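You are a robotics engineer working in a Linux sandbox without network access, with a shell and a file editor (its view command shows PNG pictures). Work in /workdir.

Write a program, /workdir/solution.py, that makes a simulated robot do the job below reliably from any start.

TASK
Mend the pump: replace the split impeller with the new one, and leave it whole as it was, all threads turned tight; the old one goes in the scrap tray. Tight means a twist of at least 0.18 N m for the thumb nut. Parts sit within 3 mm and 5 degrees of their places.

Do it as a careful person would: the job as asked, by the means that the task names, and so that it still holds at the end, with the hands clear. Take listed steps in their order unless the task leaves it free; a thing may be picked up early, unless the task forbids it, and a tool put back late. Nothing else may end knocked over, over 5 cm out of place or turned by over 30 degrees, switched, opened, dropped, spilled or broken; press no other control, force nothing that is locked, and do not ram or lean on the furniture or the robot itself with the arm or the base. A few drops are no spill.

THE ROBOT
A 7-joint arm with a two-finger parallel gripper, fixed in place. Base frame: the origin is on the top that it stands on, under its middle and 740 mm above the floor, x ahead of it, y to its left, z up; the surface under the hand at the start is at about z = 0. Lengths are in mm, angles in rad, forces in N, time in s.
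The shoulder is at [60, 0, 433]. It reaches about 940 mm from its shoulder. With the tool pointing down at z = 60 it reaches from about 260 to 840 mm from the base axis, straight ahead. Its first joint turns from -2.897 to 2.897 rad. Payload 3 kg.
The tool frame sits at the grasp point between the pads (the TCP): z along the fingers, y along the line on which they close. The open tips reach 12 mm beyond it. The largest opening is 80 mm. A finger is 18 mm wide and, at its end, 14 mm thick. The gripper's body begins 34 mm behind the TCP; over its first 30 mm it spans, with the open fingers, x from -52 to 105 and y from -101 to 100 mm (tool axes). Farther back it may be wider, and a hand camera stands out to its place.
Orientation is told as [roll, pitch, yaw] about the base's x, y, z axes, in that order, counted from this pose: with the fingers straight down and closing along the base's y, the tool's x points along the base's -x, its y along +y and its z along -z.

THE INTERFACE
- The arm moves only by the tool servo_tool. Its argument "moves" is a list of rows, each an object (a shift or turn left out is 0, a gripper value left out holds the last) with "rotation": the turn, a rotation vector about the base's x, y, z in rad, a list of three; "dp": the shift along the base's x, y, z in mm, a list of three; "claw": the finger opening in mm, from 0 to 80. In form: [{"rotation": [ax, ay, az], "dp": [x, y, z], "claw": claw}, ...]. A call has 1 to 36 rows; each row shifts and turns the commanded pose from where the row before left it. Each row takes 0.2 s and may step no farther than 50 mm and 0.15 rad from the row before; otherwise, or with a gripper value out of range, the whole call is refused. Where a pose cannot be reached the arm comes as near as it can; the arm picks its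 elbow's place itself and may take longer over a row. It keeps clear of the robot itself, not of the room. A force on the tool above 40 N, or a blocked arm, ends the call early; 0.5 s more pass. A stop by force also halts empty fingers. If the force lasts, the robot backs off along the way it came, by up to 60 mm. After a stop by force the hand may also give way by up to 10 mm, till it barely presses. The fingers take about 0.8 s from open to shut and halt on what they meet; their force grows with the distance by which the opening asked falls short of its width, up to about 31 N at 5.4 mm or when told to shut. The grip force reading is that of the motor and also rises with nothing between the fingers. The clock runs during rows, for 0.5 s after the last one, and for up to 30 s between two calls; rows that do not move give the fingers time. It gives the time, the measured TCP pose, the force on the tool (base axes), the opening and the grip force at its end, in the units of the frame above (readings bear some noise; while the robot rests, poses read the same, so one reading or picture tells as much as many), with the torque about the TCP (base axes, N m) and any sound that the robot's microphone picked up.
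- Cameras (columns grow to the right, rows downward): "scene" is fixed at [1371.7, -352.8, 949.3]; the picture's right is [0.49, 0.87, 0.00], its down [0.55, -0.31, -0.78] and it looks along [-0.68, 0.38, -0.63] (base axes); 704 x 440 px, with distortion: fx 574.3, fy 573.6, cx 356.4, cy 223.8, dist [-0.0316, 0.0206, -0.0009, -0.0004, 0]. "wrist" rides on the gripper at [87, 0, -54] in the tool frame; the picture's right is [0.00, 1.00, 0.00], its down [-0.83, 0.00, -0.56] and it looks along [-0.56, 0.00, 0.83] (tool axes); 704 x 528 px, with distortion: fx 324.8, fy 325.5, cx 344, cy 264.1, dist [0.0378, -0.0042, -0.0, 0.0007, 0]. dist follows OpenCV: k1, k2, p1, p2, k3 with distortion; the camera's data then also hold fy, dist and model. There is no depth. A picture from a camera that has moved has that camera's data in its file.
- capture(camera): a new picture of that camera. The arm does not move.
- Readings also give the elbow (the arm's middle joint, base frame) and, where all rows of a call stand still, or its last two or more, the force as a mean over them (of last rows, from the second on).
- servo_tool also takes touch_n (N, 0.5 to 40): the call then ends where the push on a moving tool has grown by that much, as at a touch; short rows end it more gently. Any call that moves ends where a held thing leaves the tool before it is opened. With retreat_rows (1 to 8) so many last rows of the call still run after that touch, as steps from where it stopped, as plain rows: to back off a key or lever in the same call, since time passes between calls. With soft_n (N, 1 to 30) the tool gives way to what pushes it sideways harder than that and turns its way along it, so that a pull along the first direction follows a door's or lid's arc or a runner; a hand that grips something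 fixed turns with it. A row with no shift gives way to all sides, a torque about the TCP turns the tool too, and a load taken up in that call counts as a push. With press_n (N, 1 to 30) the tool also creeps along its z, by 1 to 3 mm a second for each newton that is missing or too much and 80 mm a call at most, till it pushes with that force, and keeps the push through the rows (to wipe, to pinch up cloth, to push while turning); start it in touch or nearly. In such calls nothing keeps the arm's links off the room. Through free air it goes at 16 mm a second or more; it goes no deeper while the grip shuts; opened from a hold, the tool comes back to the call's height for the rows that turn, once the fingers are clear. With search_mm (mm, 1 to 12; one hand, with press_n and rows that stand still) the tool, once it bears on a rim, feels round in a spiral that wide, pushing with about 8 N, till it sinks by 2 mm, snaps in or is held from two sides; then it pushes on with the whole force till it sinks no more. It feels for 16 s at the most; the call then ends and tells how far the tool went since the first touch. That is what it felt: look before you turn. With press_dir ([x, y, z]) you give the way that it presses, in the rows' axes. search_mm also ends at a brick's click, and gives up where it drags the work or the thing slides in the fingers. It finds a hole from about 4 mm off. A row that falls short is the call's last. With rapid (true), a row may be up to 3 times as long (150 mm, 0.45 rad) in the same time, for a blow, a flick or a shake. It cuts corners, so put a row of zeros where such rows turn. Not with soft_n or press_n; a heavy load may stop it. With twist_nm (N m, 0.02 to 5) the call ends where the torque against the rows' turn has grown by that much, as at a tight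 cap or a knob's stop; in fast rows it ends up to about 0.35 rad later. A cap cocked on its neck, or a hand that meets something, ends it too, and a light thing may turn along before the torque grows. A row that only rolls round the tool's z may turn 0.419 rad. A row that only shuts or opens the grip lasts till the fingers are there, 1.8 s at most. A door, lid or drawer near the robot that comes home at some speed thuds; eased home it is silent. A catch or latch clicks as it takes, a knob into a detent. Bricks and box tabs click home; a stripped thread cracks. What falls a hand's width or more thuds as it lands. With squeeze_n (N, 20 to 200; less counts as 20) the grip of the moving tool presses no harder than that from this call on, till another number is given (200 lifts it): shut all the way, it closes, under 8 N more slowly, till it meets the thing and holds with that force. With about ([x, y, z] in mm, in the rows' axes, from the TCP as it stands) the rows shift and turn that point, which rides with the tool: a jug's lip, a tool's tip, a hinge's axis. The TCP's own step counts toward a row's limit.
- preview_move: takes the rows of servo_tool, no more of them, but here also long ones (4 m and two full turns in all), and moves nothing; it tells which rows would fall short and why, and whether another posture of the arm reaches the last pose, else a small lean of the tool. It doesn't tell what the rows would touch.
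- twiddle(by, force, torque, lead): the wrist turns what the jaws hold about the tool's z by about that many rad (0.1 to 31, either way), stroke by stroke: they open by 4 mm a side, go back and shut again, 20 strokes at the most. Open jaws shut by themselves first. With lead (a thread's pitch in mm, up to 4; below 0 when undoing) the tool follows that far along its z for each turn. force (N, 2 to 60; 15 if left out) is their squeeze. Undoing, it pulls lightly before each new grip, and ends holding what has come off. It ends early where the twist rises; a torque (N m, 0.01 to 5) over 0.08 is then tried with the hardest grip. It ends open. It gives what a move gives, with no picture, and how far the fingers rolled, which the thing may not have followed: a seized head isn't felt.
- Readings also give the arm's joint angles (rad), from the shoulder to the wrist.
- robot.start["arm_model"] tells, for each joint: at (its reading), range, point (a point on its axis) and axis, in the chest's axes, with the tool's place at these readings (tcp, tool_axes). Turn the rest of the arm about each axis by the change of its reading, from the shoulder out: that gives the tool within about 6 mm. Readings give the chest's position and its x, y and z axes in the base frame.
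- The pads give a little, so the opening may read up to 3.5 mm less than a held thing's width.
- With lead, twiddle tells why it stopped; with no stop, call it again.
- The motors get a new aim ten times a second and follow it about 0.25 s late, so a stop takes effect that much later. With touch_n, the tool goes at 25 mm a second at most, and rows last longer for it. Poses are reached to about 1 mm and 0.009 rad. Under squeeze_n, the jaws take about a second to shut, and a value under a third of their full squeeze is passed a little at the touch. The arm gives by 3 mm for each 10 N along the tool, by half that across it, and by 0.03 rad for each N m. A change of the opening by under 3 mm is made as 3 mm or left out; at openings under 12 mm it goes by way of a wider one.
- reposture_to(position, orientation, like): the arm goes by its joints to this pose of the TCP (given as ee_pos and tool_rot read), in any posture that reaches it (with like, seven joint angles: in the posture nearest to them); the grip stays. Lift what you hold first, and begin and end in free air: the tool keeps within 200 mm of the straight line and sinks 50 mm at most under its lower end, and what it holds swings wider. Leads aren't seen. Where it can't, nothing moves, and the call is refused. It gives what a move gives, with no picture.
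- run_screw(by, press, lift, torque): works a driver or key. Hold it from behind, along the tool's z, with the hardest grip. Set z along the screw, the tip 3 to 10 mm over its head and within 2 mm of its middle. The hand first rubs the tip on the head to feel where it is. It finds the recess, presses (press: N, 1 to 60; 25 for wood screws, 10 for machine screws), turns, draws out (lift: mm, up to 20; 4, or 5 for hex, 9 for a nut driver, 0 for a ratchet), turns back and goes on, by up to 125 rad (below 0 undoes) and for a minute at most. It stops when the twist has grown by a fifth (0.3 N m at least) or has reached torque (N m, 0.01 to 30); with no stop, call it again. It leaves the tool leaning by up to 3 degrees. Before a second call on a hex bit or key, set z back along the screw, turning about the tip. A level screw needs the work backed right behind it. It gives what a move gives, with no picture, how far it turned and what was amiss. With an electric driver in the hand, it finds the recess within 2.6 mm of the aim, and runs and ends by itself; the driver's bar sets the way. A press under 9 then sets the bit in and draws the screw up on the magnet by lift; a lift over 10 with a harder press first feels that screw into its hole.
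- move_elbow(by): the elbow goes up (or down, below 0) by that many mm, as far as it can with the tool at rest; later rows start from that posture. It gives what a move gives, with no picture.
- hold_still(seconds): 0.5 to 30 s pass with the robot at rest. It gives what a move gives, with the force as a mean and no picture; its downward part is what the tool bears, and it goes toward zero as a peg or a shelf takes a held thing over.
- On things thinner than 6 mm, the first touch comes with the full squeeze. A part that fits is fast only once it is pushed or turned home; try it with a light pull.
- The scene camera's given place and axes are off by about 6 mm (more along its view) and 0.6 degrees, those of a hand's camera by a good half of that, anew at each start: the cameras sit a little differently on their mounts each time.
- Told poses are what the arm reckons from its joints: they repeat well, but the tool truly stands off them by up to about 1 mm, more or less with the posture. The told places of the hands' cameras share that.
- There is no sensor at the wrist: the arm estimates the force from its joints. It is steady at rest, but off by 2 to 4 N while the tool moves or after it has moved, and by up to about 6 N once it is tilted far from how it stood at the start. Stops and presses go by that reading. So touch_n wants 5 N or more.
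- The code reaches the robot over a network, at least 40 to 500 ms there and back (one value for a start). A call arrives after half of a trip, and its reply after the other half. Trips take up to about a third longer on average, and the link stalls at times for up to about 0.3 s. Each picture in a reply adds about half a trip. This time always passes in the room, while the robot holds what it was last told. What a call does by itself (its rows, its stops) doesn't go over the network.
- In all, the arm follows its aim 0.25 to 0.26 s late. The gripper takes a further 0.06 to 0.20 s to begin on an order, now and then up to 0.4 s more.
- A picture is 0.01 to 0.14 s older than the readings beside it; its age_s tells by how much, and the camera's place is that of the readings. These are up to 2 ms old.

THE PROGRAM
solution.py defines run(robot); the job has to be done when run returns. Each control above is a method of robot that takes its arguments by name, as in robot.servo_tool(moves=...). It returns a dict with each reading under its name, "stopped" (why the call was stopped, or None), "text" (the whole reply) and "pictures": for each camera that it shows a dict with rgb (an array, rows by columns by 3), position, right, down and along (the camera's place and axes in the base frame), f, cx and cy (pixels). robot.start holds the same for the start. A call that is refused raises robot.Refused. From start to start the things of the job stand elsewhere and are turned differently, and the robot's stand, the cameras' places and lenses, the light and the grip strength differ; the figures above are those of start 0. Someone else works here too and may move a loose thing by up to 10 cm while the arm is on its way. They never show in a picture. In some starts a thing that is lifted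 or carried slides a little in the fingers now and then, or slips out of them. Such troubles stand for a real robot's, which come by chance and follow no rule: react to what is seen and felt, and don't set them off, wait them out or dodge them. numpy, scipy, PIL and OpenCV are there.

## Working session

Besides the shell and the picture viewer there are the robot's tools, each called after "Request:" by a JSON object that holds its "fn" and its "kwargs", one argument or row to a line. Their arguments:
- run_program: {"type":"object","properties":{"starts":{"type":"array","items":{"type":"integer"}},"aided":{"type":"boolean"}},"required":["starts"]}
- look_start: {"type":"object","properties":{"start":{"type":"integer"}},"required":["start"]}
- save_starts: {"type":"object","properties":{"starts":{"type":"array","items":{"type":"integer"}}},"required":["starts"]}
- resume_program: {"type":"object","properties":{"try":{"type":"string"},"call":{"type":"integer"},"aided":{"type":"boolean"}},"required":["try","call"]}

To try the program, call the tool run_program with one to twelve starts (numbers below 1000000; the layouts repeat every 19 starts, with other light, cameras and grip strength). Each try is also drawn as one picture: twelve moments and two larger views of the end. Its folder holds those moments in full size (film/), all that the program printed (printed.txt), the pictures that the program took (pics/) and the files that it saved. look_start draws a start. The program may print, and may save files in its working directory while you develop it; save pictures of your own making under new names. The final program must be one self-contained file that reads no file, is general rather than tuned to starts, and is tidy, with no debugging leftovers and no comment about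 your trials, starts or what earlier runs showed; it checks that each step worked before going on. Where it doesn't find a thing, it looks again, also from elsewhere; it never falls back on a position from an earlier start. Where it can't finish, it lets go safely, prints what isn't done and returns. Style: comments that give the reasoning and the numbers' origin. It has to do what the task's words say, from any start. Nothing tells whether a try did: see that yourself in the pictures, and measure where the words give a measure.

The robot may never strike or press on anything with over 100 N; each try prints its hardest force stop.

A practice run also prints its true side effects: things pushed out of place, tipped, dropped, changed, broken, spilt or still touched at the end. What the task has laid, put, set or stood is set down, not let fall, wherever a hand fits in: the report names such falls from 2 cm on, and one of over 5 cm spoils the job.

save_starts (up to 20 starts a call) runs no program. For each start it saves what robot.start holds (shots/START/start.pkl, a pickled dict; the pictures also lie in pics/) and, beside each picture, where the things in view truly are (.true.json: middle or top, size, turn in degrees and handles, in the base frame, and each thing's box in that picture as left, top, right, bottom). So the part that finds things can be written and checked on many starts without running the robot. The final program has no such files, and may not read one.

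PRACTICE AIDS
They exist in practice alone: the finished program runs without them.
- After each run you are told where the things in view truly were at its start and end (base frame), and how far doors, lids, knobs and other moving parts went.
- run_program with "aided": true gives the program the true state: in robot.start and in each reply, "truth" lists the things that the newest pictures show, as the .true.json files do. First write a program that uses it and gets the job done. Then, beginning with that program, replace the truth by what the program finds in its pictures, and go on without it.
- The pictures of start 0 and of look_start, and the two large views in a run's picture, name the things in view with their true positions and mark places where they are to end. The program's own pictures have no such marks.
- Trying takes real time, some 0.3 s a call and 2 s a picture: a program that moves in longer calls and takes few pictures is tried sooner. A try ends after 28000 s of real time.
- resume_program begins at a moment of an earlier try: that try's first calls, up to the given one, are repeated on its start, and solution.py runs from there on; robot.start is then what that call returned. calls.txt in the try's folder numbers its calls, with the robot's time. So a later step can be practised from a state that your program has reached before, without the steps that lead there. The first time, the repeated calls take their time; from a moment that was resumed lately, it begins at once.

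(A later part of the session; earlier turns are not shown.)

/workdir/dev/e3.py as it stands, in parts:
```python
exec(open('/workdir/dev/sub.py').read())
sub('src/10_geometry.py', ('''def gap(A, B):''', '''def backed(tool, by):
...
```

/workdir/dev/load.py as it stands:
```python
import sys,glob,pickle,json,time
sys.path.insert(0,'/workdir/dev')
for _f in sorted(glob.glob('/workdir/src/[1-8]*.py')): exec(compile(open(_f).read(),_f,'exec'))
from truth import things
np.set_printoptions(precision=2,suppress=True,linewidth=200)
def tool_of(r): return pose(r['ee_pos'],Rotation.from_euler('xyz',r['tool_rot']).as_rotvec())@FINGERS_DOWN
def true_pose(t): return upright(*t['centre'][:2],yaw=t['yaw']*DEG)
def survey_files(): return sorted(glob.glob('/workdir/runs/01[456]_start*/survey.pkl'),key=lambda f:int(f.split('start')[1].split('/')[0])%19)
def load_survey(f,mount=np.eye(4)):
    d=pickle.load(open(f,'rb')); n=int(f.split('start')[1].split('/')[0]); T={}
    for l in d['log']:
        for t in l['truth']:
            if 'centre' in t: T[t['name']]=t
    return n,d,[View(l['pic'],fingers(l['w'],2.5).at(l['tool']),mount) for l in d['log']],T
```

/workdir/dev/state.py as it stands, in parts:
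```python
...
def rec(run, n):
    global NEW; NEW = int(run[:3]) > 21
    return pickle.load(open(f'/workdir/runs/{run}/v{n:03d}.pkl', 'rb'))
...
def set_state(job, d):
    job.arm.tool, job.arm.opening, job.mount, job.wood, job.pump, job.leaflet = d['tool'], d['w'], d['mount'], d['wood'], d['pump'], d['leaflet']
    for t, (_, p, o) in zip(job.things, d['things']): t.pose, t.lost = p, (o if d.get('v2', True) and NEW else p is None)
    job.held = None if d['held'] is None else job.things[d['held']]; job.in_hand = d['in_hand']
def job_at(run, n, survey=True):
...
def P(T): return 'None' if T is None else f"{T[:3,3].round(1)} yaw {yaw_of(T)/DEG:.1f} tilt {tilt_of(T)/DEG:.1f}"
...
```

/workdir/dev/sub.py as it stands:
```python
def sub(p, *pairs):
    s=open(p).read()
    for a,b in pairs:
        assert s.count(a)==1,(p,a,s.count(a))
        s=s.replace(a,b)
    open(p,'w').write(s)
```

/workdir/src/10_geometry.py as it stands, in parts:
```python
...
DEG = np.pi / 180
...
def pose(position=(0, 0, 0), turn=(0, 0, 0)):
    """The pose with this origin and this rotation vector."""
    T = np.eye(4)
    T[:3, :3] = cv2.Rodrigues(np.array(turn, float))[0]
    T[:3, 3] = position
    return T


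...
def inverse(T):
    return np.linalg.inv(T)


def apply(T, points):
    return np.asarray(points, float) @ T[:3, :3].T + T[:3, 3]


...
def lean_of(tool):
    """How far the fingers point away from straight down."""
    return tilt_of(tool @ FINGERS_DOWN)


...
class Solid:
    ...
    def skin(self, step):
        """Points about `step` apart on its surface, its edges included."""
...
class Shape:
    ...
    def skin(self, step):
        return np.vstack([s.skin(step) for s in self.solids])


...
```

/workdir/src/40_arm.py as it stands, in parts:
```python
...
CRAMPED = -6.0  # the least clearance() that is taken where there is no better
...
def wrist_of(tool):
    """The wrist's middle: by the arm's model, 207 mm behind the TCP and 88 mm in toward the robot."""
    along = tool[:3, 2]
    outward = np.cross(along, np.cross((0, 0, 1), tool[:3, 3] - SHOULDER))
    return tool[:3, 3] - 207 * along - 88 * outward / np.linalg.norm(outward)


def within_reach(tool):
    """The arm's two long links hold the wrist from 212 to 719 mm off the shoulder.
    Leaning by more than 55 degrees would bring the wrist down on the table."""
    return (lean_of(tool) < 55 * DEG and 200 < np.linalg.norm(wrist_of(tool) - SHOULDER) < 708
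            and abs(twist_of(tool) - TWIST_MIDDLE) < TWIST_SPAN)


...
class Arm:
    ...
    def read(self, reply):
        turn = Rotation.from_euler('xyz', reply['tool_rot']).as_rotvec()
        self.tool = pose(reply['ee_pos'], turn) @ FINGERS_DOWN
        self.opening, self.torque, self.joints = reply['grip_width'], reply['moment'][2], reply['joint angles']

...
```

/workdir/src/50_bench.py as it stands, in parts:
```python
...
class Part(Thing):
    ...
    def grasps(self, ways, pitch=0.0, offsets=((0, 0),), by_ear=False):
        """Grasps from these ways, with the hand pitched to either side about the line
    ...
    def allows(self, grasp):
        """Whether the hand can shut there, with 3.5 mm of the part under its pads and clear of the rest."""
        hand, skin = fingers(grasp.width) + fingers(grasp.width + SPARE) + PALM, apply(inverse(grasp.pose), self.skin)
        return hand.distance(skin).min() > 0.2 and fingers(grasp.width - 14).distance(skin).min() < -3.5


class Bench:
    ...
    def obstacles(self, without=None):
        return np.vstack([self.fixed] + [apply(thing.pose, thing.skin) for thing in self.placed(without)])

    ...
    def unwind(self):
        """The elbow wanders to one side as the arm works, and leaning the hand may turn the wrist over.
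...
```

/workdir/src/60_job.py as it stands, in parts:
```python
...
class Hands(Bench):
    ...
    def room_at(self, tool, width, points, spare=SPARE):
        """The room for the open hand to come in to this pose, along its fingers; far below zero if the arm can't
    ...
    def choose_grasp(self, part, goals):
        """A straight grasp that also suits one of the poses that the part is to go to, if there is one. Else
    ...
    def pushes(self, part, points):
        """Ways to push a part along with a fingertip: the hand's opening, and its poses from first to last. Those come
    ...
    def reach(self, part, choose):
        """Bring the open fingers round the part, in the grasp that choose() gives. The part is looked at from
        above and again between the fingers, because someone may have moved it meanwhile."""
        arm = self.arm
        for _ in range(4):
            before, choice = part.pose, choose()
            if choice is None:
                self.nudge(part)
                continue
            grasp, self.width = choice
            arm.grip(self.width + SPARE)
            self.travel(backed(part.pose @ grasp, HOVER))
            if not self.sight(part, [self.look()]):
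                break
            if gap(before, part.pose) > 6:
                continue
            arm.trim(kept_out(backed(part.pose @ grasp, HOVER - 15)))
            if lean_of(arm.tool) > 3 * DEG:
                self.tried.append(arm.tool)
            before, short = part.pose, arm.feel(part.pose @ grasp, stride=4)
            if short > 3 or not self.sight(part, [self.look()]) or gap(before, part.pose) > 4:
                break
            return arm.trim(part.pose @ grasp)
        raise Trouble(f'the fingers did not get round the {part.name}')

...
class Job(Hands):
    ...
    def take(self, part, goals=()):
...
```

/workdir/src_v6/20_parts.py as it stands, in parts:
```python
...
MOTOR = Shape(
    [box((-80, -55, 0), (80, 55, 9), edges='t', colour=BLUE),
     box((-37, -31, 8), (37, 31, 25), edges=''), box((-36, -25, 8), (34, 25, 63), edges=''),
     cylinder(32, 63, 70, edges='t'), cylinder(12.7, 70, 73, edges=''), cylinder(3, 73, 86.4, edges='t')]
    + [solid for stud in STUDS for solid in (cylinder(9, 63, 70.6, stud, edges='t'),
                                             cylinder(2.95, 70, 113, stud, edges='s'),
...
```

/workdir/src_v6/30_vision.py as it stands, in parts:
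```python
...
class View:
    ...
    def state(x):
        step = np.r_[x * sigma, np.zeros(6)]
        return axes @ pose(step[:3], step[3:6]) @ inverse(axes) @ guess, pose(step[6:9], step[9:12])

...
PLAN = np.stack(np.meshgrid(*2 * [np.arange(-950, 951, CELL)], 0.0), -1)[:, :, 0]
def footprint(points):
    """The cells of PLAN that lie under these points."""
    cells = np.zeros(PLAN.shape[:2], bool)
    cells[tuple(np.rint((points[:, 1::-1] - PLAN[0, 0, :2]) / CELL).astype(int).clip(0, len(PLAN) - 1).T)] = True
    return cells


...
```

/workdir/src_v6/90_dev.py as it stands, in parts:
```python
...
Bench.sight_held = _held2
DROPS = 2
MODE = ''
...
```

```bash
cd /workdir && cat > dev/t3.py <<'E'
exec(open('/workdir/dev/state.py').read())
import time
job = job_at('041_start222', 56); part = job.nuts[0]
job.arm.can_reach = lambda t: True
pts = job.obstacles(part); skin = apply(part.pose, part.skin)
t=time.time(); n=0; k=0
for opening, push in job.pushes(part, pts):
    k+=1
    if all(job.room_at(tool, opening, pts, spare=0) > CRAMPED for tool in push) and job.room_at(push[0], opening, skin, spare=0) > 0:
        rel=[inverse(job.pump)@p for p in push]
        print(k, round(time.time()-t,1), opening, rel[0][:3,3].round(1), rel[-1][:3,3].round(1), 'lean', round(lean_of(push[0])/DEG), [round(job.room_at(tool, opening, pts, spare=0),1) for tool in push]); n+=1
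        if n>8: break
print(k, time.time()-t)
E
python3 dev/t3.py; cat dev/mkresume.py; grep -n "LOOK 5[0-9]\|TEST DROP\|nudge" runs/041_start222/log.txt | head -30
```

```text
719 1.8 78 [-26.9 -51.9  45.7] [ 31.  -79.   45.7] lean 45 [np.float64(-3.9), np.float64(-3.6), np.float64(9.1)]
862 2.6 78 [ 63.7 -40.3  45.7] [121.7 -67.4  45.7] lean 45 [np.float64(-2.8), 12, 12]
863 3.3 78 [ 63.9 -27.6  45.7] [121.9 -54.7  45.7] lean 45 [np.float64(-3.9), 12, 12]
2734 5.8 0 [  5.4 -42.8  38.5] [ 69.1 -48.5  38.5] lean 45 [np.float64(-4.7), np.float64(1.6), np.float64(5.3)]
2735 6.4 0 [  6.7 -42.5  38.5] [ 70.5 -48.1  38.5] lean 45 [np.float64(-4.2), np.float64(3.7), np.float64(5.4)]
2843 7.2 78 [ 58.5 -28.6  38.5] [122.2 -34.2  38.5] lean 30 [np.float64(-4.5), np.float64(8.8), 12]
2975 8.1 78 [ 58.5 -28.6  38.5] [122.2 -34.2  38.5] lean 30 [np.float64(-5.6), np.float64(6.4), 12]
3022 8.9 78 [ 60.3 -43.6  38.5] [124.1 -49.2  38.5] lean 45 [np.float64(0.5), np.float64(10.5), 12]
3023 9.6 78 [ 59.6 -31.   38.5] [123.4 -36.6  38.5] lean 45 [np.float64(7.2), 12, 12]
3023 9.968303918838501
"""mkresume.py run n 'statements' : solution.py that restores the state of LOOK n and runs statements with job."""
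import sys, zlib, base64, re
exec(open('/workdir/dev/state.py').read())
run_, n = sys.argv[1], int(sys.argv[2]); job = job_at(run_, n)
st = dict(mount=job.mount, wood=job.wood, pump=job.pump, leaflet=job.leaflet, bare=job.bare, top=job.top, crowding=job.crowding.astype(np.float32), fixed=job.fixed.astype(np.float32), in_hand=job.in_hand)
st = dict(st=st, things=[(t.pose, t.lost) for t in job.things], held=job.things.index(job.held) if job.held else None)
blob = base64.b64encode(zlib.compress(pickle.dumps(st))).decode()
src = ''.join(open(f).read() for f in sorted(glob.glob('/workdir/src/*.py')))
src += f'''
import zlib, base64
def _run(robot):
    job = Job(robot); d = pickle.loads(zlib.decompress(base64.b64decode({blob!r})))
    job.__dict__.update(d['st'])
    for t, (p, l) in zip(job.things, d['things']): t.pose, t.lost = p, l
    job.held = None if d['held'] is None else job.things[d['held']]
    if job.held: job.width = job.held.head[1]
    exec({sys.argv[3]!r}, globals(), dict(job=job, arm=job.arm, robot=robot))
'''
open('/workdir/solution.py', 'w').write(src)
print(re.search(rf'LOOK {n} \(call (\d+)\)', open(f'/workdir/runs/{run_}/log.txt').read()).group(0), len(src))
86:      TEST DROP thumb nut at [415.6 306.4 171.7]
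335:        TEST DROP new impeller at [444.5 455.3 109.9]
507:      nudge(thumb nut) call 239 t 500.3
517:          LOOK 50 (call 248) T: inlet cover [358.0, 350.0] z [96.0, 117.0] yaw 45.0 tilt 0
519:          LOOK 51 (call 250) T: inlet cover [358.0, 350.0] z [96.0, 117.0] yaw 45.0 tilt 0
521:          LOOK 52 (call 252) T: inlet cover [358.0, 350.0] z [96.0, 117.0] yaw 45.0 tilt 0
526:      nudge(thumb nut) call 252 t 540.3
535:          LOOK 53 (call 260) T: inlet cover [358.0, 350.0] z [96.0, 117.0] yaw 45.0 tilt 0
537:          LOOK 54 (call 262) T: inlet cover [358.0, 350.0] z [96.0, 117.0] yaw 45.0 tilt 0
539:          LOOK 55 (call 264) T: inlet cover [358.0, 350.0] z [96.0, 117.0] yaw 45.0 tilt 0
541:          LOOK 56 (call 266) T: inlet cover [358.0, 350.0] z [96.0, 117.0] yaw 45.0 tilt 0
546:      nudge(thumb nut) call 266 t 591.6
557:  LOOK 57 (call 274) T: inlet cover [368.0, 347.0] z [109.0, 136.0] yaw 23.0 tilt 3
559:  LOOK 58 (call 276) T: inlet cover [368.0, 347.0] z [109.0, 136.0] yaw 23.0 tilt 3
561:  LOOK 59 (call 278) T: inlet cover [368.0, 347.0] z [109.0, 136.0] yaw 23.0 tilt 3
571:      nudge(thumb nut) call 280 t 640.9
596:      nudge(thumb nut) call 294 t 696.9
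621:      nudge(thumb nut) call 308 t 753.8
646:      nudge(thumb nut) call 322 t 809.6
691:      nudge(thumb nut) call 354 t 934.4
716:      nudge(thumb nut) call 368 t 990.8
741:      nudge(thumb nut) call 382 t 1046.7
766:      nudge(thumb nut) call 396 t 1103.8
791:      nudge(thumb nut) call 410 t 1160.9
816:      nudge(thumb nut) call 424 t 1217.4
841:      nudge(thumb nut) call 438 t 1274.8
```

```bash
cd /workdir && sed -n 488,512p runs/041_start222/log.txt | cut -c1-220; grep -n "LOOK\|TEST DROP\|pick(\|search(" runs/041_start216/log.txt | sed -n 30,75p | cut -c1-170
```

```text
        ~fit 0.63 moved [ 0.3  0.5 -0.2] [ 1.3 -0.7  0.8]
      match(inlet cover) -> [358.7 350.7 127.1] yaw 45.8 tilt 1.7
      ~fit 0.64 moved [-0.   0.1  0.3] [-0.   0.  -0.6]
      IN HAND [-0.3 -0.3 20.3] change [-0.   0.  -0.1] [-0.   0.  -0.2]
      ~fit 0.72 moved [-0.2  0.1 -0.4] [-0.  -0.   0.2]
      >235  3 [-1.   0.2 -8.4]  -> [357.4, 350.2, 139.4] [0.002, 0.004, 1.045] w 24.3 F [1.2, 0.4, 0.5] Mz 0.1 q3 0.291 q5 -0.396 q7 0.11
    >236  10 [ -0.3   0.2 -24.1] {'touch_n': 14} -> [357.4, 350.8, 117.0] [0.007, 0.007, 1.045] w 24.3 F [0.2, -1.8, 7.9] Mz -0.17 q3 0.244 q5 -0.435 q7 0.138
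    let_go(inlet cover) call 236 t 497.4
      >237  2 [0. 0. 1.]  -> [357.4, 350.8, 116.0] [0.007, 0.007, 1.054] w 43.3 F [1.2, -0.5, 1.8] Mz -0.04 q3 0.244 q5 -0.438 q7 0.133
      >238  4 [ 0.  0. 45.]  -> [357.3, 350.5, 160.9] [0.007, 0.007, 1.054] w 43.3 F [0.2, 1.0, 0.1] Mz -0.19 q3 0.356 q5 -0.339 q7 0.054
      LOOK 48 (call 239) T: inlet cover [358.0, 350.0] z [96.0, 117.0] yaw 45.0 tilt 0
    check_home(inlet cover, [ 0. -0. 96.] yaw 0.0 tilt 0.0, (.)) call 239 t 500.3
      ~fit 0.79 moved [-0.1 -0.8  0.5] [-0.   0.1 -0.2]
        ~fit 0.88 moved [ 0.2  0.1 -0.1] [ 0.   0.1 -0. ]
      match(inlet cover) -> [357.4 349.8  96.9] yaw 45.0 tilt 0.1
put_on(thumb nut) call 239 t 500.3
  pick(thumb nut, ()) call 239 t 500.3
    reach(thumb nut, .) call 239 t 500.3
      choose_grasp(thumb nut) -> None
      nudge(thumb nut) call 239 t 500.3
        preview every row is in reach
        >241  1 [0. 0. 0.]  -> [357.4, 350.5, 160.8] [0.007, 0.007, 1.054] w 0.0 F [0.3, 0.9, -0.2] Mz -0.18 q3 0.354 q5 -0.339 q7 0.054
        >242  28 [ 34.4 -28.1 -76.3]  -> [391.4, 322.9, 84.9] [-0.003, 0.789, -0.787] w 0.0 F [0.9, -0.9, -0.9] Mz -0.06 q3 0.562 q5 0.674 q7 0.611
        >243  12 [  0.4  -0.5 -45.4] {'touch_n': 12} -> [392.1, 322.4, 75.1] [-0.005, 0.789, -0.789] w 0.0 F [1.6, -1.7, -0.2] Mz -0.08 q3 0.552 q5 0.67 q7 0.602 ## stopped in row 4: the force on the tool changed by as m
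        >244  12 [ 0.  0. 45.] {'touch_n': 20} -> [391.1, 322.5, 120.6] [-0.004, 0.787, -0.787] w 0.0 F [1.0, 0.6, -3.3] Mz 0.0 q3 0.592 q5 0.691 q7 0.639
255:search(pump chamber) call 139 t 335.8
257:  LOOK 25 (call 141) T: pump chamber [397.0, 109.0] z [0.0, 26.0] yaw -20.0 tilt 0
259:  LOOK 26 (call 143) T: pump chamber [397.0, 109.0] z [0.0, 26.0] yaw -20.0 tilt 0
261:  LOOK 27 (call 145) T: pump chamber [397.0, 109.0] z [0.0, 26.0] yaw -20.0 tilt 0
263:  LOOK 28 (call 147) T: pump chamber [397.0, 109.0] z [0.0, 26.0] yaw -20.0 tilt 0
273:  pick(split impeller, ()) call 147 t 351.5
278:      LOOK 29 (call 150) T: split impeller [500.0, 245.0] z [73.0, 95.0] yaw 0.0 tilt 0
283:      LOOK 30 (call 154) T: split impeller [500.0, 245.0] z [73.0, 95.0] yaw 0.0 tilt 0
293:      LOOK 31 (call 160) T: split impeller [797.0, 186.0] z [75.0, 97.0] yaw -20.0 tilt 0
315:        LOOK 32 (call 165) T: split impeller [796.0, 188.0] z [4.0, 26.0] yaw -20.0 tilt 0
324:  pick(new impeller, [6]) call 165 t 398.6
329:      LOOK 33 (call 168) T: new impeller [636.0, 106.0] z [0.0, 22.0] yaw 77.0 tilt 0
337:      LOOK 34 (call 171) T: new impeller [636.0, 106.0] z [0.0, 22.0] yaw 77.0 tilt 0
352:        LOOK 35 (call 177) T: new impeller [499.0, 245.0] z [99.0, 122.0] yaw 120.0 tilt 0
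366:      LOOK 36 (call 182) T: new impeller [500.0, 245.0] z [73.0, 95.0] yaw 120.0 tilt 0
375:  pick(pump chamber, ([499.5 243.2  70.4] yaw -0.1 tilt 0.0)) call 182 t 423.1
380:      LOOK 37 (call 185) T: pump chamber [397.0, 109.0] z [0.0, 26.0] yaw -20.0 tilt 0
385:      LOOK 38 (call 188) T: pump chamber [397.0, 109.0] z [0.0, 26.0] yaw -20.0 tilt 0
396:        LOOK 39 (call 193) T: pump chamber [507.0, 245.0] z [126.0, 153.0] yaw 0.0 tilt 0
408:      LOOK 40 (call 199) T: new impeller [500.0, 245.0] z [73.0, 95.0] yaw 120.0 tilt 0
414:  pick(inlet cover, ([500.1 242.4  96.6] yaw -0.2 tilt 0.0)) call 199 t 451.0
420:      LOOK 41 (call 203) T: inlet cover [515.0, 47.0] z [0.0, 21.0] yaw -3.0 tilt 180
425:      LOOK 42 (call 206) T: inlet cover [515.0, 47.0] z [0.0, 21.0] yaw -3.0 tilt 180
440:      LOOK 43 (call 216) T: inlet cover [69.0, 411.0] z [67.0, 154.0] yaw -126.0 tilt 95
455:        LOOK 44 (call 223) T: inlet cover [63.0, 426.0] z [0.0, 21.0] yaw 138.0 tilt 180
456:      search(inlet cover) call 223 t 491.3
458:        LOOK 45 (call 225) T: inlet cover [63.0, 426.0] z [0.0, 21.0] yaw 138.0 tilt 180
460:        LOOK 46 (call 227) T: inlet cover [63.0, 426.0] z [0.0, 21.0] yaw 138.0 tilt 180
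462:        LOOK 47 (call 229) T: inlet cover [63.0, 426.0] z [0.0, 21.0] yaw 138.0 tilt 180
464:        LOOK 48 (call 231) T: inlet cover [63.0, 426.0] z [0.0, 21.0] yaw 138.0 tilt 180
466:  pick(inlet cover, ([500.1 242.4  96.6] yaw -0.2 tilt 0.0)) call 231 t 510.5
472:      LOOK 49 (call 235) T: inlet cover [63.0, 426.0] z [0.0, 21.0] yaw 138.0 tilt 180
477:      LOOK 50 (call 238) T: inlet cover [63.0, 426.0] z [0.0, 21.0] yaw 138.0 tilt 180
491:      LOOK 51 (call 247) T: inlet cover [69.0, 410.0] z [67.0, 162.0] yaw -100.0 tilt 90
506:        LOOK 52 (call 254) T: inlet cover [55.0, 399.0] z [0.0, 21.0] yaw -55.0 tilt 180
507:      search(inlet cover) call 254 t 553.6
509:        LOOK 53 (call 256) T: inlet cover [55.0, 399.0] z [0.0, 21.0] yaw -55.0 tilt 180
511:        LOOK 54 (call 258) T: inlet cover [55.0, 399.0] z [0.0, 21.0] yaw -55.0 tilt 180
513:        LOOK 55 (call 260) T: inlet cover [55.0, 399.0] z [0.0, 21.0] yaw -55.0 tilt 180
515:        LOOK 56 (call 262) T: inlet cover [55.0, 399.0] z [0.0, 21.0] yaw -55.0 tilt 180
517:  pick(inlet cover, ([500.1 242.4  96.6] yaw -0.2 tilt 0.0)) call 262 t 572.9
523:      LOOK 57 (call 266) T: inlet cover [55.0, 399.0] z [0.0, 21.0] yaw -55.0 tilt 180
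528:      LOOK 58 (call 269) T: inlet cover [55.0, 399.0] z [0.0, 21.0] yaw -55.0 tilt 180
542:      LOOK 59 (call 278) T: inlet cover [70.0, 411.0] z [67.0, 168.0] yaw 90.0 tilt 90
557:        LOOK 60 (call 285) T: inlet cover [13.0, 389.0] z [-30.0, 63.0] yaw 90.0 tilt 130
558:      search(inlet cover) call 285 t 617.8
```

```bash
cd /workdir && sed -i 's/^DROPS = 2/DROPS = 0/' src/90_dev.py && ./build.sh && python3 dev/mkresume.py 041_start222 48 "job.persist(job.put_on, job.nuts[0]); print('ok'); job.leave()"
```

```text
1886 solution.py
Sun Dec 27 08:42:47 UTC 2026
LOOK 48 (call 239) 806410
```

Request:
{"fn": "resume_program", "kwargs": {
  "try": "041_start222",
  "call": 239,
  "aided": true
}}

```text
start 222: the program ran to its end; ended at 882 s after 171 calls; force stops 0; side effects: none; picture: runs/042_start222/film.png
truly, at the start (base frame, mm): new impeller middle [444.0, 456.0, 11.0], turned 76.0 degrees; pump chamber middle [362.0, 355.0, 83.0], turned 45.0 degrees; inlet cover middle [357.0, 350.0, 106.0], turned 45.0 degrees; thumb nut middle [357.0, 390.0, 118.0], turned 45.0 degrees; thumb nut middle [357.0, 310.0, 118.0], turned 45.0 degrees; scrap tray top [491.0, 569.0, 4.0], turned 45.0 degrees; pump leaflet middle [186.0, 610.0, 133.0], turned 48.0 degrees; scrap tray middle [491.0, 569.0, 15.0], turned 45.0 degrees
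truly, at the end (base frame, mm): new impeller middle [357.0, 350.0, 84.0], turned 105.0 degrees; pump chamber middle [363.0, 355.0, 83.0], turned 45.0 degrees; inlet cover middle [358.0, 350.0, 106.0], turned 45.0 degrees; thumb nut middle [357.0, 390.0, 118.0], turned -164.0 degrees; thumb nut middle [454.0, 250.0, 16.0], turned -101.0 degrees; split impeller middle [490.0, 569.0, 15.0], turned 40.0 degrees; scrap tray top [491.0, 569.0, 4.0], turned 45.0 degrees; pump leaflet middle [186.0, 610.0, 133.0], turned 48.0 degrees; scrap tray middle [491.0, 569.0, 15.0], turned 45.0 degrees; purple cotton reel middle [661.0, 301.0, 28.0], turned 44.0 degrees
! reach the arm did not get where it was sent (out of reach)
ok
```

```bash
cd /workdir && grep -v "~fit\|preview" runs/042_start222/log.txt | grep -v "^ *>.* w .*[0-9]$" | cut -c1-230 | head -120
```

```text
put_on(thumb nut) call 0 t 0
  pick(thumb nut, ()) call 0 t 0
    reach(thumb nut, .) call 0 t 0
      choose_grasp(thumb nut) -> None
      nudge(thumb nut) call 0 t 0
        >5  26 [60.5 21.2 -0.1] {'touch_n': 12} -> [402.3, 302.6, 50.9] [0.033, 0.782, -0.506] w 78.3 F [1.7, -0.8, 0.8] Mz -0.01 q3 0.429 q5 0.478 q7 0.52 ## stopped in row 13: the force on the tool changed by as much as was aske
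        search(thumb nut) call 6 t 526.0
          LOOK 1 (call 8) T: inlet cover [358.0, 350.0] z [96.0, 117.0] yaw 45.0 tilt 0
          LOOK 2 (call 10) T: inlet cover [358.0, 350.0] z [96.0, 117.0] yaw 45.0 tilt 0
          LOOK 3 (call 12) T: inlet cover [358.0, 350.0] z [96.0, 117.0] yaw 45.0 tilt 0
          LOOK 4 (call 14) T: inlet cover [358.0, 350.0] z [96.0, 117.0] yaw 45.0 tilt 0
          SPOT thumb nut views 4 fallen True -> True [419.1 375.8  19.3] yaw -80.0 tilt 77.7 cpu 4.5 | T [421.0, 360.0, 22.0] yaw 178.0 tilt 79 | T [454.0, 250.0, 16.0] yaw -101.0 tilt 0
          match(thumb nut) -> [454.7 250.4  -0.1] yaw -100.0 tilt 0.0
      choose_grasp(thumb nut) -> None
      nudge(thumb nut) call 14 t 543.4
        search(thumb nut) call 20 t 574.6
          LOOK 5 (call 22) T: inlet cover [358.0, 350.0] z [96.0, 117.0] yaw 45.0 tilt 0
          LOOK 6 (call 24) T: inlet cover [358.0, 350.0] z [96.0, 117.0] yaw 45.0 tilt 0
          LOOK 7 (call 26) T: inlet cover [358.0, 350.0] z [96.0, 117.0] yaw 45.0 tilt 0
          LOOK 8 (call 28) T: inlet cover [358.0, 350.0] z [96.0, 117.0] yaw 45.0 tilt 0
          SPOT thumb nut views 4 fallen True -> True [480.2 403.4   8.9] yaw -97.9 tilt 77.8 cpu 3.9 | T [480.0, 387.0, 12.0] yaw -147.0 tilt 79 | T [454.0, 250.0, 16.0] yaw -101.0 tilt 0
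          match(thumb nut) -> [454.6 250.2  -0.2] yaw -100.0 tilt 0.0
      choose_grasp(thumb nut) -> [-9.4 -0.8  4.4] yaw -175.0 tilt 70.0 w 17.2
      LOOK 9 (call 32) T: thumb nut [480.0, 387.0] z [-7.0, 31.0] yaw -147.0 tilt 79
      match(thumb nut) -> [480.3 403.9   8.7] yaw -97.5 tilt 76.7
      LOOK 10 (call 36) T: thumb nut [480.0, 387.0] z [-7.0, 31.0] yaw -147.0 tilt 79
      match(thumb nut) -> [480.4 404.    9.4] yaw -97.9 tilt 77.7
  park(thumb nut) call 41 t 624.1
    choose_goal(.) -> [614.1 417.2   9.2] yaw 97.6 tilt 80.0
    carry(thumb nut, [614.1 417.2   9.2] yaw 97.6 tilt 80.0, 70) call 43 t 624.1
      LOOK 11 (call 45) T: thumb nut [605.0, 430.0] z [62.0, 100.0] yaw 58.0 tilt 80
    match(thumb nut) -> [614.1 416.6  78.9] yaw 100.9 tilt 79.6
    IN HAND [-6.1  0.2  7.2] change [ 0.9 -0.7  0.1] [-0.  0.  3.]
    is_clear(.) -> True
    set_down(thumb nut, .) call 45 t 634.2
      choose_goal(.) -> [613.3 416.7   9.1] yaw 88.7 tilt 79.9
      let_go(thumb nut) call 49 t 638.9
        LOOK 12 (call 52) T: thumb nut [609.0, 433.0] z [-4.0, 28.0] yaw 117.0 tilt 79
      search(thumb nut) call 52 t 641.4
        LOOK 13 (call 54) T: thumb nut [609.0, 433.0] z [-4.0, 28.0] yaw 117.0 tilt 79
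        LOOK 14 (call 56) T: thumb nut [609.0, 433.0] z [-4.0, 28.0] yaw 117.0 tilt 79
        LOOK 15 (call 58) T: thumb nut [609.0, 433.0] z [-4.0, 28.0] yaw 117.0 tilt 79
        LOOK 16 (call 60) T: thumb nut [609.0, 433.0] z [-4.0, 28.0] yaw 117.0 tilt 79
        SPOT thumb nut views 4 fallen True -> True [616.1 419.    8.6] yaw 98.6 tilt 77.5 cpu 3.8 | T [609.0, 433.0, 12.0] yaw 117.0 tilt 79 | T [454.0, 250.0, 16.0] yaw -101.0 tilt 0
        match(split impeller) -> [489.7 569.1   4.4] yaw 40.3 tilt 0.0
        match(scrap tray) -> [489.4 571.5   0.4] yaw 45.0 tilt 0.0
  pick(thumb nut, ()) call 60 t 658.2
    reach(thumb nut, .) call 60 t 658.2
      choose_grasp(thumb nut) -> [-3.   0.  37.8] yaw 180.0 tilt 150.0 w 26
      LOOK 17 (call 64) T: thumb nut [609.0, 433.0] z [-4.0, 28.0] yaw 117.0 tilt 79
      match(thumb nut) -> [615.7 419.4   8.7] yaw 98.8 tilt 77.3
      LOOK 18 (call 68) T: thumb nut [609.0, 433.0] z [-4.0, 28.0] yaw 117.0 tilt 79
      match(thumb nut) -> [615.8 420.    8.5] yaw 100.7 tilt 76.1
  park(thumb nut) call 71 t 680.4
    choose_goal(.) -> [530. 120.   0.] yaw -20.0 tilt 0.0
    carry(thumb nut, [530. 120.   0.] yaw -20.0 tilt 0.0, 70) call 72 t 680.4
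      LOOK 19 (call 74) T: thumb nut [529.0, 119.0] z [68.0, 101.0] yaw -18.0 tilt 3
    match(thumb nut) -> [526.3 120.4  68.8] yaw -20.4 tilt 1.5
    IN HAND [18.   0.5 33.8] change [ 2.3  0.5 -0.6] [-0.   0.   0.4]
    is_clear(.) -> True
    set_down(thumb nut, .) call 74 t 688.0
      choose_goal(.) -> [530. 120.   0.] yaw -20.0 tilt 0.0
      let_go(thumb nut) call 77 t 692.5
        LOOK 20 (call 80) T: thumb nut [531.0, 120.0] z [0.0, 32.0] yaw -18.0 tilt 0
      match(thumb nut) -> [530.4 120.7   0.1] yaw -20.0 tilt 0.0
  pick(thumb nut, ()) call 80 t 695.0
    reach(thumb nut, .) call 80 t 695.0
      choose_grasp(thumb nut) -> [ 0.   0.  30.3] yaw 130.0 tilt 175.0 w 26
      >82  16 [21.9 -3.6 -1.6]  -> [522.4, 123.2, 100.2] [0.084, -0.222, -0.864] w 42.9 F [-1.3, 0.9, 0.4] Mz -0.16 q3 1.281 q5 -2.124 q7 2.073 ## out of reach, approached as far as the arm can: row 9 (row 9: joint 2, 7 at its end
      !! TROUBLE the arm did not get where it was sent (out of reach)
back_off(thumb nut) call 82 t 701.7
search(thumb nut) call 84 t 706.0
  >85  27 [ -4.1   0.1 210.2]  -> [508.7, 130.4, 368.7] [0.087, -0.22, -0.861] w 42.9 F [0.8, -0.4, -0.6] Mz -0.04 q3 1.969 q5 -1.621 q7 2.073 ## out of reach, approached as far as the arm can: row 6 (row 6: joint 2, 7 at its end 
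  LOOK 21 (call 88) T: thumb nut [531.0, 120.0] z [0.0, 32.0] yaw -18.0 tilt 0
  LOOK 22 (call 90) T: thumb nut [531.0, 120.0] z [0.0, 32.0] yaw -18.0 tilt 0
  LOOK 23 (call 92) T: thumb nut [531.0, 120.0] z [0.0, 32.0] yaw -18.0 tilt 0
  LOOK 24 (call 94) T: thumb nut [531.0, 120.0] z [0.0, 32.0] yaw -18.0 tilt 0
  SPOT thumb nut views 4 fallen True -> True [530.9 120.2   0. ] yaw -30.2 tilt 0.0 cpu 3.8 | T [531.0, 120.0, 16.0] yaw -18.0 tilt 0 | T [454.0, 250.0, 16.0] yaw -101.0 tilt 0
  match(thumb nut) -> [454.1 250.8  -0.1] yaw -100.0 tilt 0.0
put_on(thumb nut) call 94 t 733.1
  pick(thumb nut, ()) call 94 t 733.1
    reach(thumb nut, .) call 94 t 733.1
      choose_grasp(thumb nut) -> [ 0.   0.  30.3] yaw 135.0 tilt 175.0 w 26
      LOOK 25 (call 97) T: thumb nut [531.0, 120.0] z [0.0, 32.0] yaw -18.0 tilt 0
      match(thumb nut) -> [531.2 120.1   0. ] yaw -30.2 tilt 0.0
      LOOK 26 (call 102) T: thumb nut [531.0, 120.0] z [0.0, 32.0] yaw -18.0 tilt 0
      match(thumb nut) -> [531.1 120.    0.1] yaw -30.2 tilt 0.0
  screw_on(thumb nut) call 107 t 757.7
    swing(thumb nut) -> (-0.82,2.39)
    offer(thumb nut, [ 28.3  28.3 102. ] yaw -170.7 tilt 0.0) call 107 t 757.7
      carry(thumb nut, [357.2 390.5 102.5] yaw -125.4 tilt 0.0, 24.50) call 107 t 757.7
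        LOOK 27 (call 110) T: thumb nut [357.0, 390.0] z [127.0, 159.0] yaw -113.0 tilt 0
      match(thumb nut) -> [356.8 390.2 127.4] yaw -125.9 tilt 0.9
      IN HAND [ 2.8 -0.2 29.5] change [ 0.2 -0.4 -0.6] [-0. -0.  0.]
    tighten(thumb nut, 5.49) call 113 t 779.0
      swing(thumb nut) -> (-0.82,2.39)
      stroke(thumb nut) -> 4.98
      stroke(thumb nut) -> 4.47
      stroke(thumb nut) -> 3.96
      stroke(thumb nut) -> 3.45
      stroke(thumb nut) -> 2.94
      stroke(thumb nut) -> 2.43
      stroke(thumb nut) -> 1.93
      stroke(thumb nut) -> 1.42
      stroke(thumb nut) -> 0.91
      stroke(thumb nut) -> 0.40
      stroke(thumb nut) -> 0.37
      stroke(thumb nut) -> -0.13
      LOOK 28 (call 170) T: thumb nut [357.0, 390.0] z [102.0, 134.0] yaw -164.0 tilt 0
      check_home(thumb nut, [ 28.3  28.3 102. ] yaw 45.0 tilt 0.0, (.)) call 170 t 879.6
        match(thumb nut) -> [357.3 389.6 102.9] yaw 90.2 tilt 0.0
leave() call 170 t 879.6
cpu 58.254289506
```

```bash
cd /workdir && cat > dev/t3.py <<'E'
exec(open('/workdir/dev/state.py').read())
job = job_at('041_start222', 48); set_state(job, rec('042_start222', 25)); part = job.nuts[0]
job.arm.can_reach = lambda t: True
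pts = job.obstacles(part); print(P(part.pose))
for g in part.grasps(part.ways): print(P(g.pose), job.room_at(part.pose@g.pose, g.width, pts), part.allows(g), within_reach(part.pose@g.pose))
g = job.choose_grasp(part, []); print(P(g.pose))
E
python3 dev/t3.py
```

```text
[530.9 120.2   0. ] yaw -30.2 tilt 0.0
[ 0.   0.  29.5] yaw 180.0 tilt 180.0 -6.513655701335296 True True
[ 0.   0.  29.5] yaw -150.0 tilt 180.0 -6.513655701335296 True True
[ 0.   0.  29.5] yaw -120.0 tilt 180.0 -6.513655701335296 True True
[ 0.   0.  29.5] yaw -90.0 tilt 180.0 -6.513655701335296 True True
[ 0.   0.  29.5] yaw -60.0 tilt 180.0 -6.513655701335296 True True
[ 0.   0.  29.5] yaw -30.0 tilt 180.0 -6.513655701335296 True True
[ 0.   0.  29.5] yaw -0.0 tilt 180.0 -6.513655701335296 True True
[ 0.   0.  29.5] yaw 30.0 tilt 180.0 -6.513655701335296 True True
[ 0.   0.  29.5] yaw 60.0 tilt 180.0 -100 True False
[ 0.   0.  29.5] yaw 90.0 tilt 180.0 -100 True False
[ 0.   0.  29.5] yaw 120.0 tilt 180.0 -100 True False
[ 0.   0.  29.5] yaw 150.0 tilt 180.0 -6.513655701335296 True True
[ 0.   0.  30.3] yaw 135.0 tilt 175.0
```

```bash
cd /workdir && cat >> dev/t3.py <<'E'
T = part.pose @ part.grasps([0])[0].pose; w = wrist_of(T); d = np.linalg.norm(pts - w, axis=1); print(w, pts[np.argsort(d)[:10]], np.sort(d)[:10])
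c = job.clutter; print(len(c), c[:,2].max())
lab = np.round(c[:, :2] / 50) * 50
for k in np.unique(lab, axis=0): m = (lab == k).all(1); print(k, m.sum(), c[m, 2].max())
E
python3 dev/t3.py | tail -40; sed -n '/^def clutter/,/^def /p' src/30_vision.py
```

```text
[ 600. -300.] 209 285.0
[ 600. -250.] 57 285.0
[600.   0.] 209 285.0
[ 650. -300.] 57 285.0
[ 650. -250.] 285 285.0
[650.  50.] 171 285.0
[650. 300.] 71 75.0
[ 700. -400.] 152 285.0
[ 700. -350.] 171 285.0
[ 700. -300.] 152 285.0
[700. 100.] 209 285.0
[700. 150.] 19 285.0
[700. 300.] 56 60.0
[ 750. -400.] 95 285.0
[ 750. -350.] 95 285.0
[750. 150.] 171 285.0
[750. 950.] 95 285.0
[ 800. -450.] 76 285.0
[ 800. -400.] 209 285.0
[ 800. -350.] 76 285.0
[800. 200.] 228 285.0
[800. 250.] 19 285.0
[800. 900.] 233 285.0
[ 850. -500.] 209 285.0
[ 850. -450.] 95 285.0
[850. 250.] 190 285.0
[850. 850.] 253 285.0
[850. 900.] 200 285.0
[850. 950.] 37 285.0
[ 900. -600.] 209 285.0
[ 900. -550.] 171 285.0
[900. 300.] 266 285.0
[900. 350.] 19 285.0
[900. 800.] 209 285.0
[900. 900.] 215 285.0
[900. 950.] 135 285.0
[ 950. -650.] 152 285.0
[950. 350.] 114 285.0
[950. 750.] 95 285.0
[950. 950.] 60 285.0
def clutter(views, known):
    """Points on whatever else stands on the table. Each cell that never shows wood is built up as long as no
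    view sees the table through it, and one shows something that is not known (or none can see it at all)."""
    def is_filled(points):
        looks = looks_of(WOOD, points, views, known)
        return (looks <= 0.5).any(0) & ~(looks > 0.5).any(0)

    standing, points = ndimage.binary_opening(is_filled(PLAN), np.ones((3, 3))), []
    for z in np.arange(15.0, 300, 15):
        below = standing.copy()
        level = PLAN[below] + (0, 0, z)
        standing[below] = is_filled(level) | np.isnan(looks_of(WOOD, level, views, NOTHING)).all(0)
        points.append(PLAN[below & ~ndimage.binary_erosion(standing, border_value=1)] + (0, 0, z))
    return np.vstack(points)


def find_leaflet(views, bare, top):
```

```bash
cd /workdir && cat >> dev/t3.py <<'E'
img = np.zeros(PLAN.shape[:2] + (3,), np.uint8); img[job.top] = (90, 90, 90); img[job.bare] = (160, 140, 90); img[footprint(c)] = (255, 0, 0); img[footprint(c[c[:,2]>200])] = (255,255,0)
img[footprint(apply(job.pump, MOTOR.skin(4)))] = (0, 0, 255); img[footprint(np.array([[0,0,0.],[530,120,0]]))] = (0,255,0)
print(PLAN[0,0], PLAN[-1,-1], PLAN.shape)
img = cv2.resize(img, None, fx=2, fy=2, interpolation=cv2.INTER_NEAREST)
s = cv2.imread(sorted(glob.glob('/workdir/runs/041_start222/film/*'))[0])[..., ::-1]
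H = max(img.shape[0], s.shape[0]); pad = lambda a: np.pad(a, ((0, H - a.shape[0]), (0, 0), (0, 0)))
cv2.imwrite('/workdir/dev/m.png', np.hstack([pad(img), pad(s)])[..., ::-1])
E
python3 dev/t3.py | tail -1
```

```text
[-950. -950.    0.] [950. 950.   0.] (381, 381, 3)
```

View /workdir/dev/m.png

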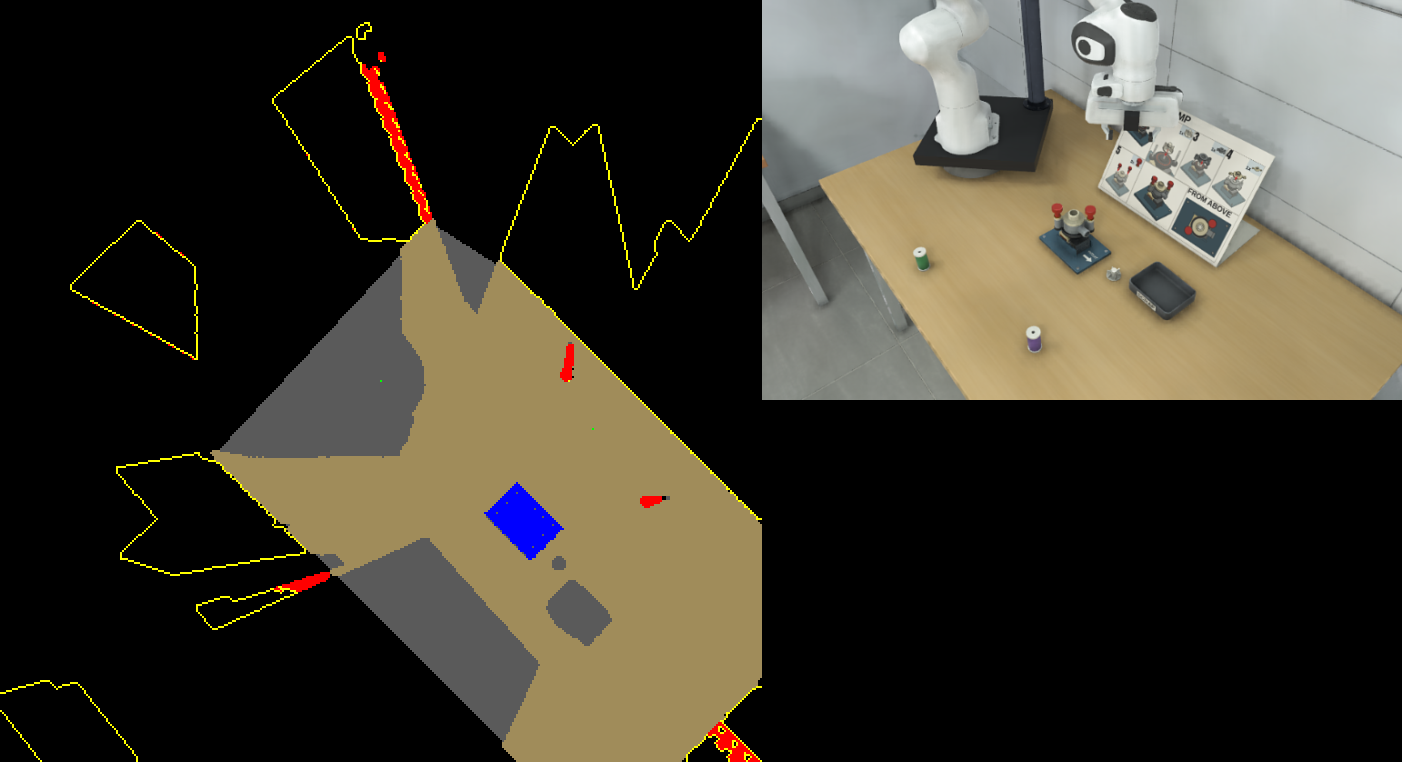

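```bash
cd /workdir && python3 dev/t3.py | sed -n 14,28p
```

```text
[ 0.   0.  30.3] yaw 135.0 tilt 175.0
[445.62  98.45 236.54] [[470.   0. 240.]
 [470.   0. 225.]
 [470.   0. 255.]
 [470.   0. 210.]
 [470.   0. 270.]
 [470.   0. 195.]
 [470.   0. 285.]
 [470.   0. 180.]
 [470.   0. 165.]
 [470.   0. 150.]] [101.49 102.08 103.09 104.84 106.8  109.6  112.41 116.12 124.12 133.33]
28730 285.0
[-950.  800.] 114 285.0
[-950.  850.] 95 285.0
[-900.  750.] 190 285.0
```

```bash
cd /workdir && cat > dev/e4.py <<'E'
exec(open('/workdir/dev/sub.py').read())
sub('/workdir/src/60_job.py', ("""        for _ in range(4):
            self.take(part, [] if""", """        for _ in range(4):
            self.unwind()
            self.take(part, [] if"""))
E
python3 dev/e4.py && ./build.sh && python3 dev/mkresume.py 041_start216 40 "job.chamber.pose = job.pump @ job.chamber.seat; job.persist(job.put_on, job.cover); print('ok'); job.leave()"
```

```text
1887 solution.py
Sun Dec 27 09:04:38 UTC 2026
LOOK 40 (call 199) 888438
```

Request:
{"fn": "resume_program", "kwargs": {
  "try": "041_start216",
  "call": 199,
  "aided": true
}}

```text
start 216: the program ran to its end; ended at 3579 s after 1243 calls; force stops 0; side effects: none; picture: runs/043_start216/film.png
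truly, at the start (base frame, mm): new impeller middle [636.0, 106.0, 11.0], turned 77.0 degrees; pump chamber middle [507.0, 245.0, 83.0], turned 0.0 degrees; inlet cover middle [500.0, 245.0, 106.0], turned 0.0 degrees; thumb nut middle [528.0, 273.0, 118.0], turned 0.0 degrees; thumb nut middle [472.0, 217.0, 118.0], turned 0.0 degrees; scrap tray top [798.0, 188.0, 4.0], turned 29.0 degrees; green cotton reel middle [320.0, -85.0, 28.0], turned -3.0 degrees; purple cotton reel middle [680.0, -5.0, 28.0], turned -1.0 degrees
truly, at the end (base frame, mm): new impeller middle [500.0, 245.0, 84.0], turned 120.0 degrees; pump chamber middle [507.0, 244.0, 83.0], turned 0.0 degrees; inlet cover middle [38.0, 468.0, 11.0], turned 5.0 degrees; thumb nut middle [482.0, 33.0, 16.0], turned 146.0 degrees; thumb nut middle [336.0, 247.0, 16.0], turned -159.0 degrees; split impeller middle [796.0, 188.0, 15.0], turned -20.0 degrees; scrap tray top [798.0, 188.0, 4.0], turned 29.0 degrees; pump leaflet middle [458.0, 515.0, 133.0], turned 5.0 degrees
! put_on the inlet cover cannot be held so that it fits
! let_go the arm did not get where it was sent (stopped in row 2: the arm was blocke
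! put_on the inlet cover cannot be held so that it fits
! put_on the inlet cover cannot be held so that it fits
! put_on the inlet cover cannot be held so that it fits
! put_on the inlet cover cannot be held so that it fits
! put_on the inlet cover cannot be held so that it fits
! reach the arm did not get where it was sent (stopped in row 36: the arm was block
! reach the arm did not get where it was sent (stopped in row 5: the arm was blocke
! reach the arm did not get where it was sent (stopped in row 30: the arm was block
! put_on the inlet cover cannot be held so that it fits
! put_on the inlet cover cannot be held so that it fits
(), dict(job=job, arm=job.arm, robot=robot))
    ~~~~^^^^^^^^^^^^^^^^^^^^^^^^^^^^^^^^^^^^^^^^^^^^^^^^^^^^^^^^^^^^^^^^^^^^^^^^^^^^^^^^^^^^^^^^^^^^^^^^^^^^^^^^^^^^^^^^^^^^^^^^^^^^^^^^^^^^^^^^^^^^^^^^^^^^^^^^^^^^^^^^^^^^
  File "<string>", line 1, in <module>
  File "solution.py", line 1725, in persist
    return step(part)
  File "solution.py", line 1792, in g
    try: r = f(self, *a, **k)
             ~^^^^^^^^^^^^^^^
  File "solution.py", line 1706, in put_on
    raise Trouble(f'the {part.name} cannot be held so that it fits')
<run_path>.Trouble: the inlet cover cannot be held so that it fits
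```

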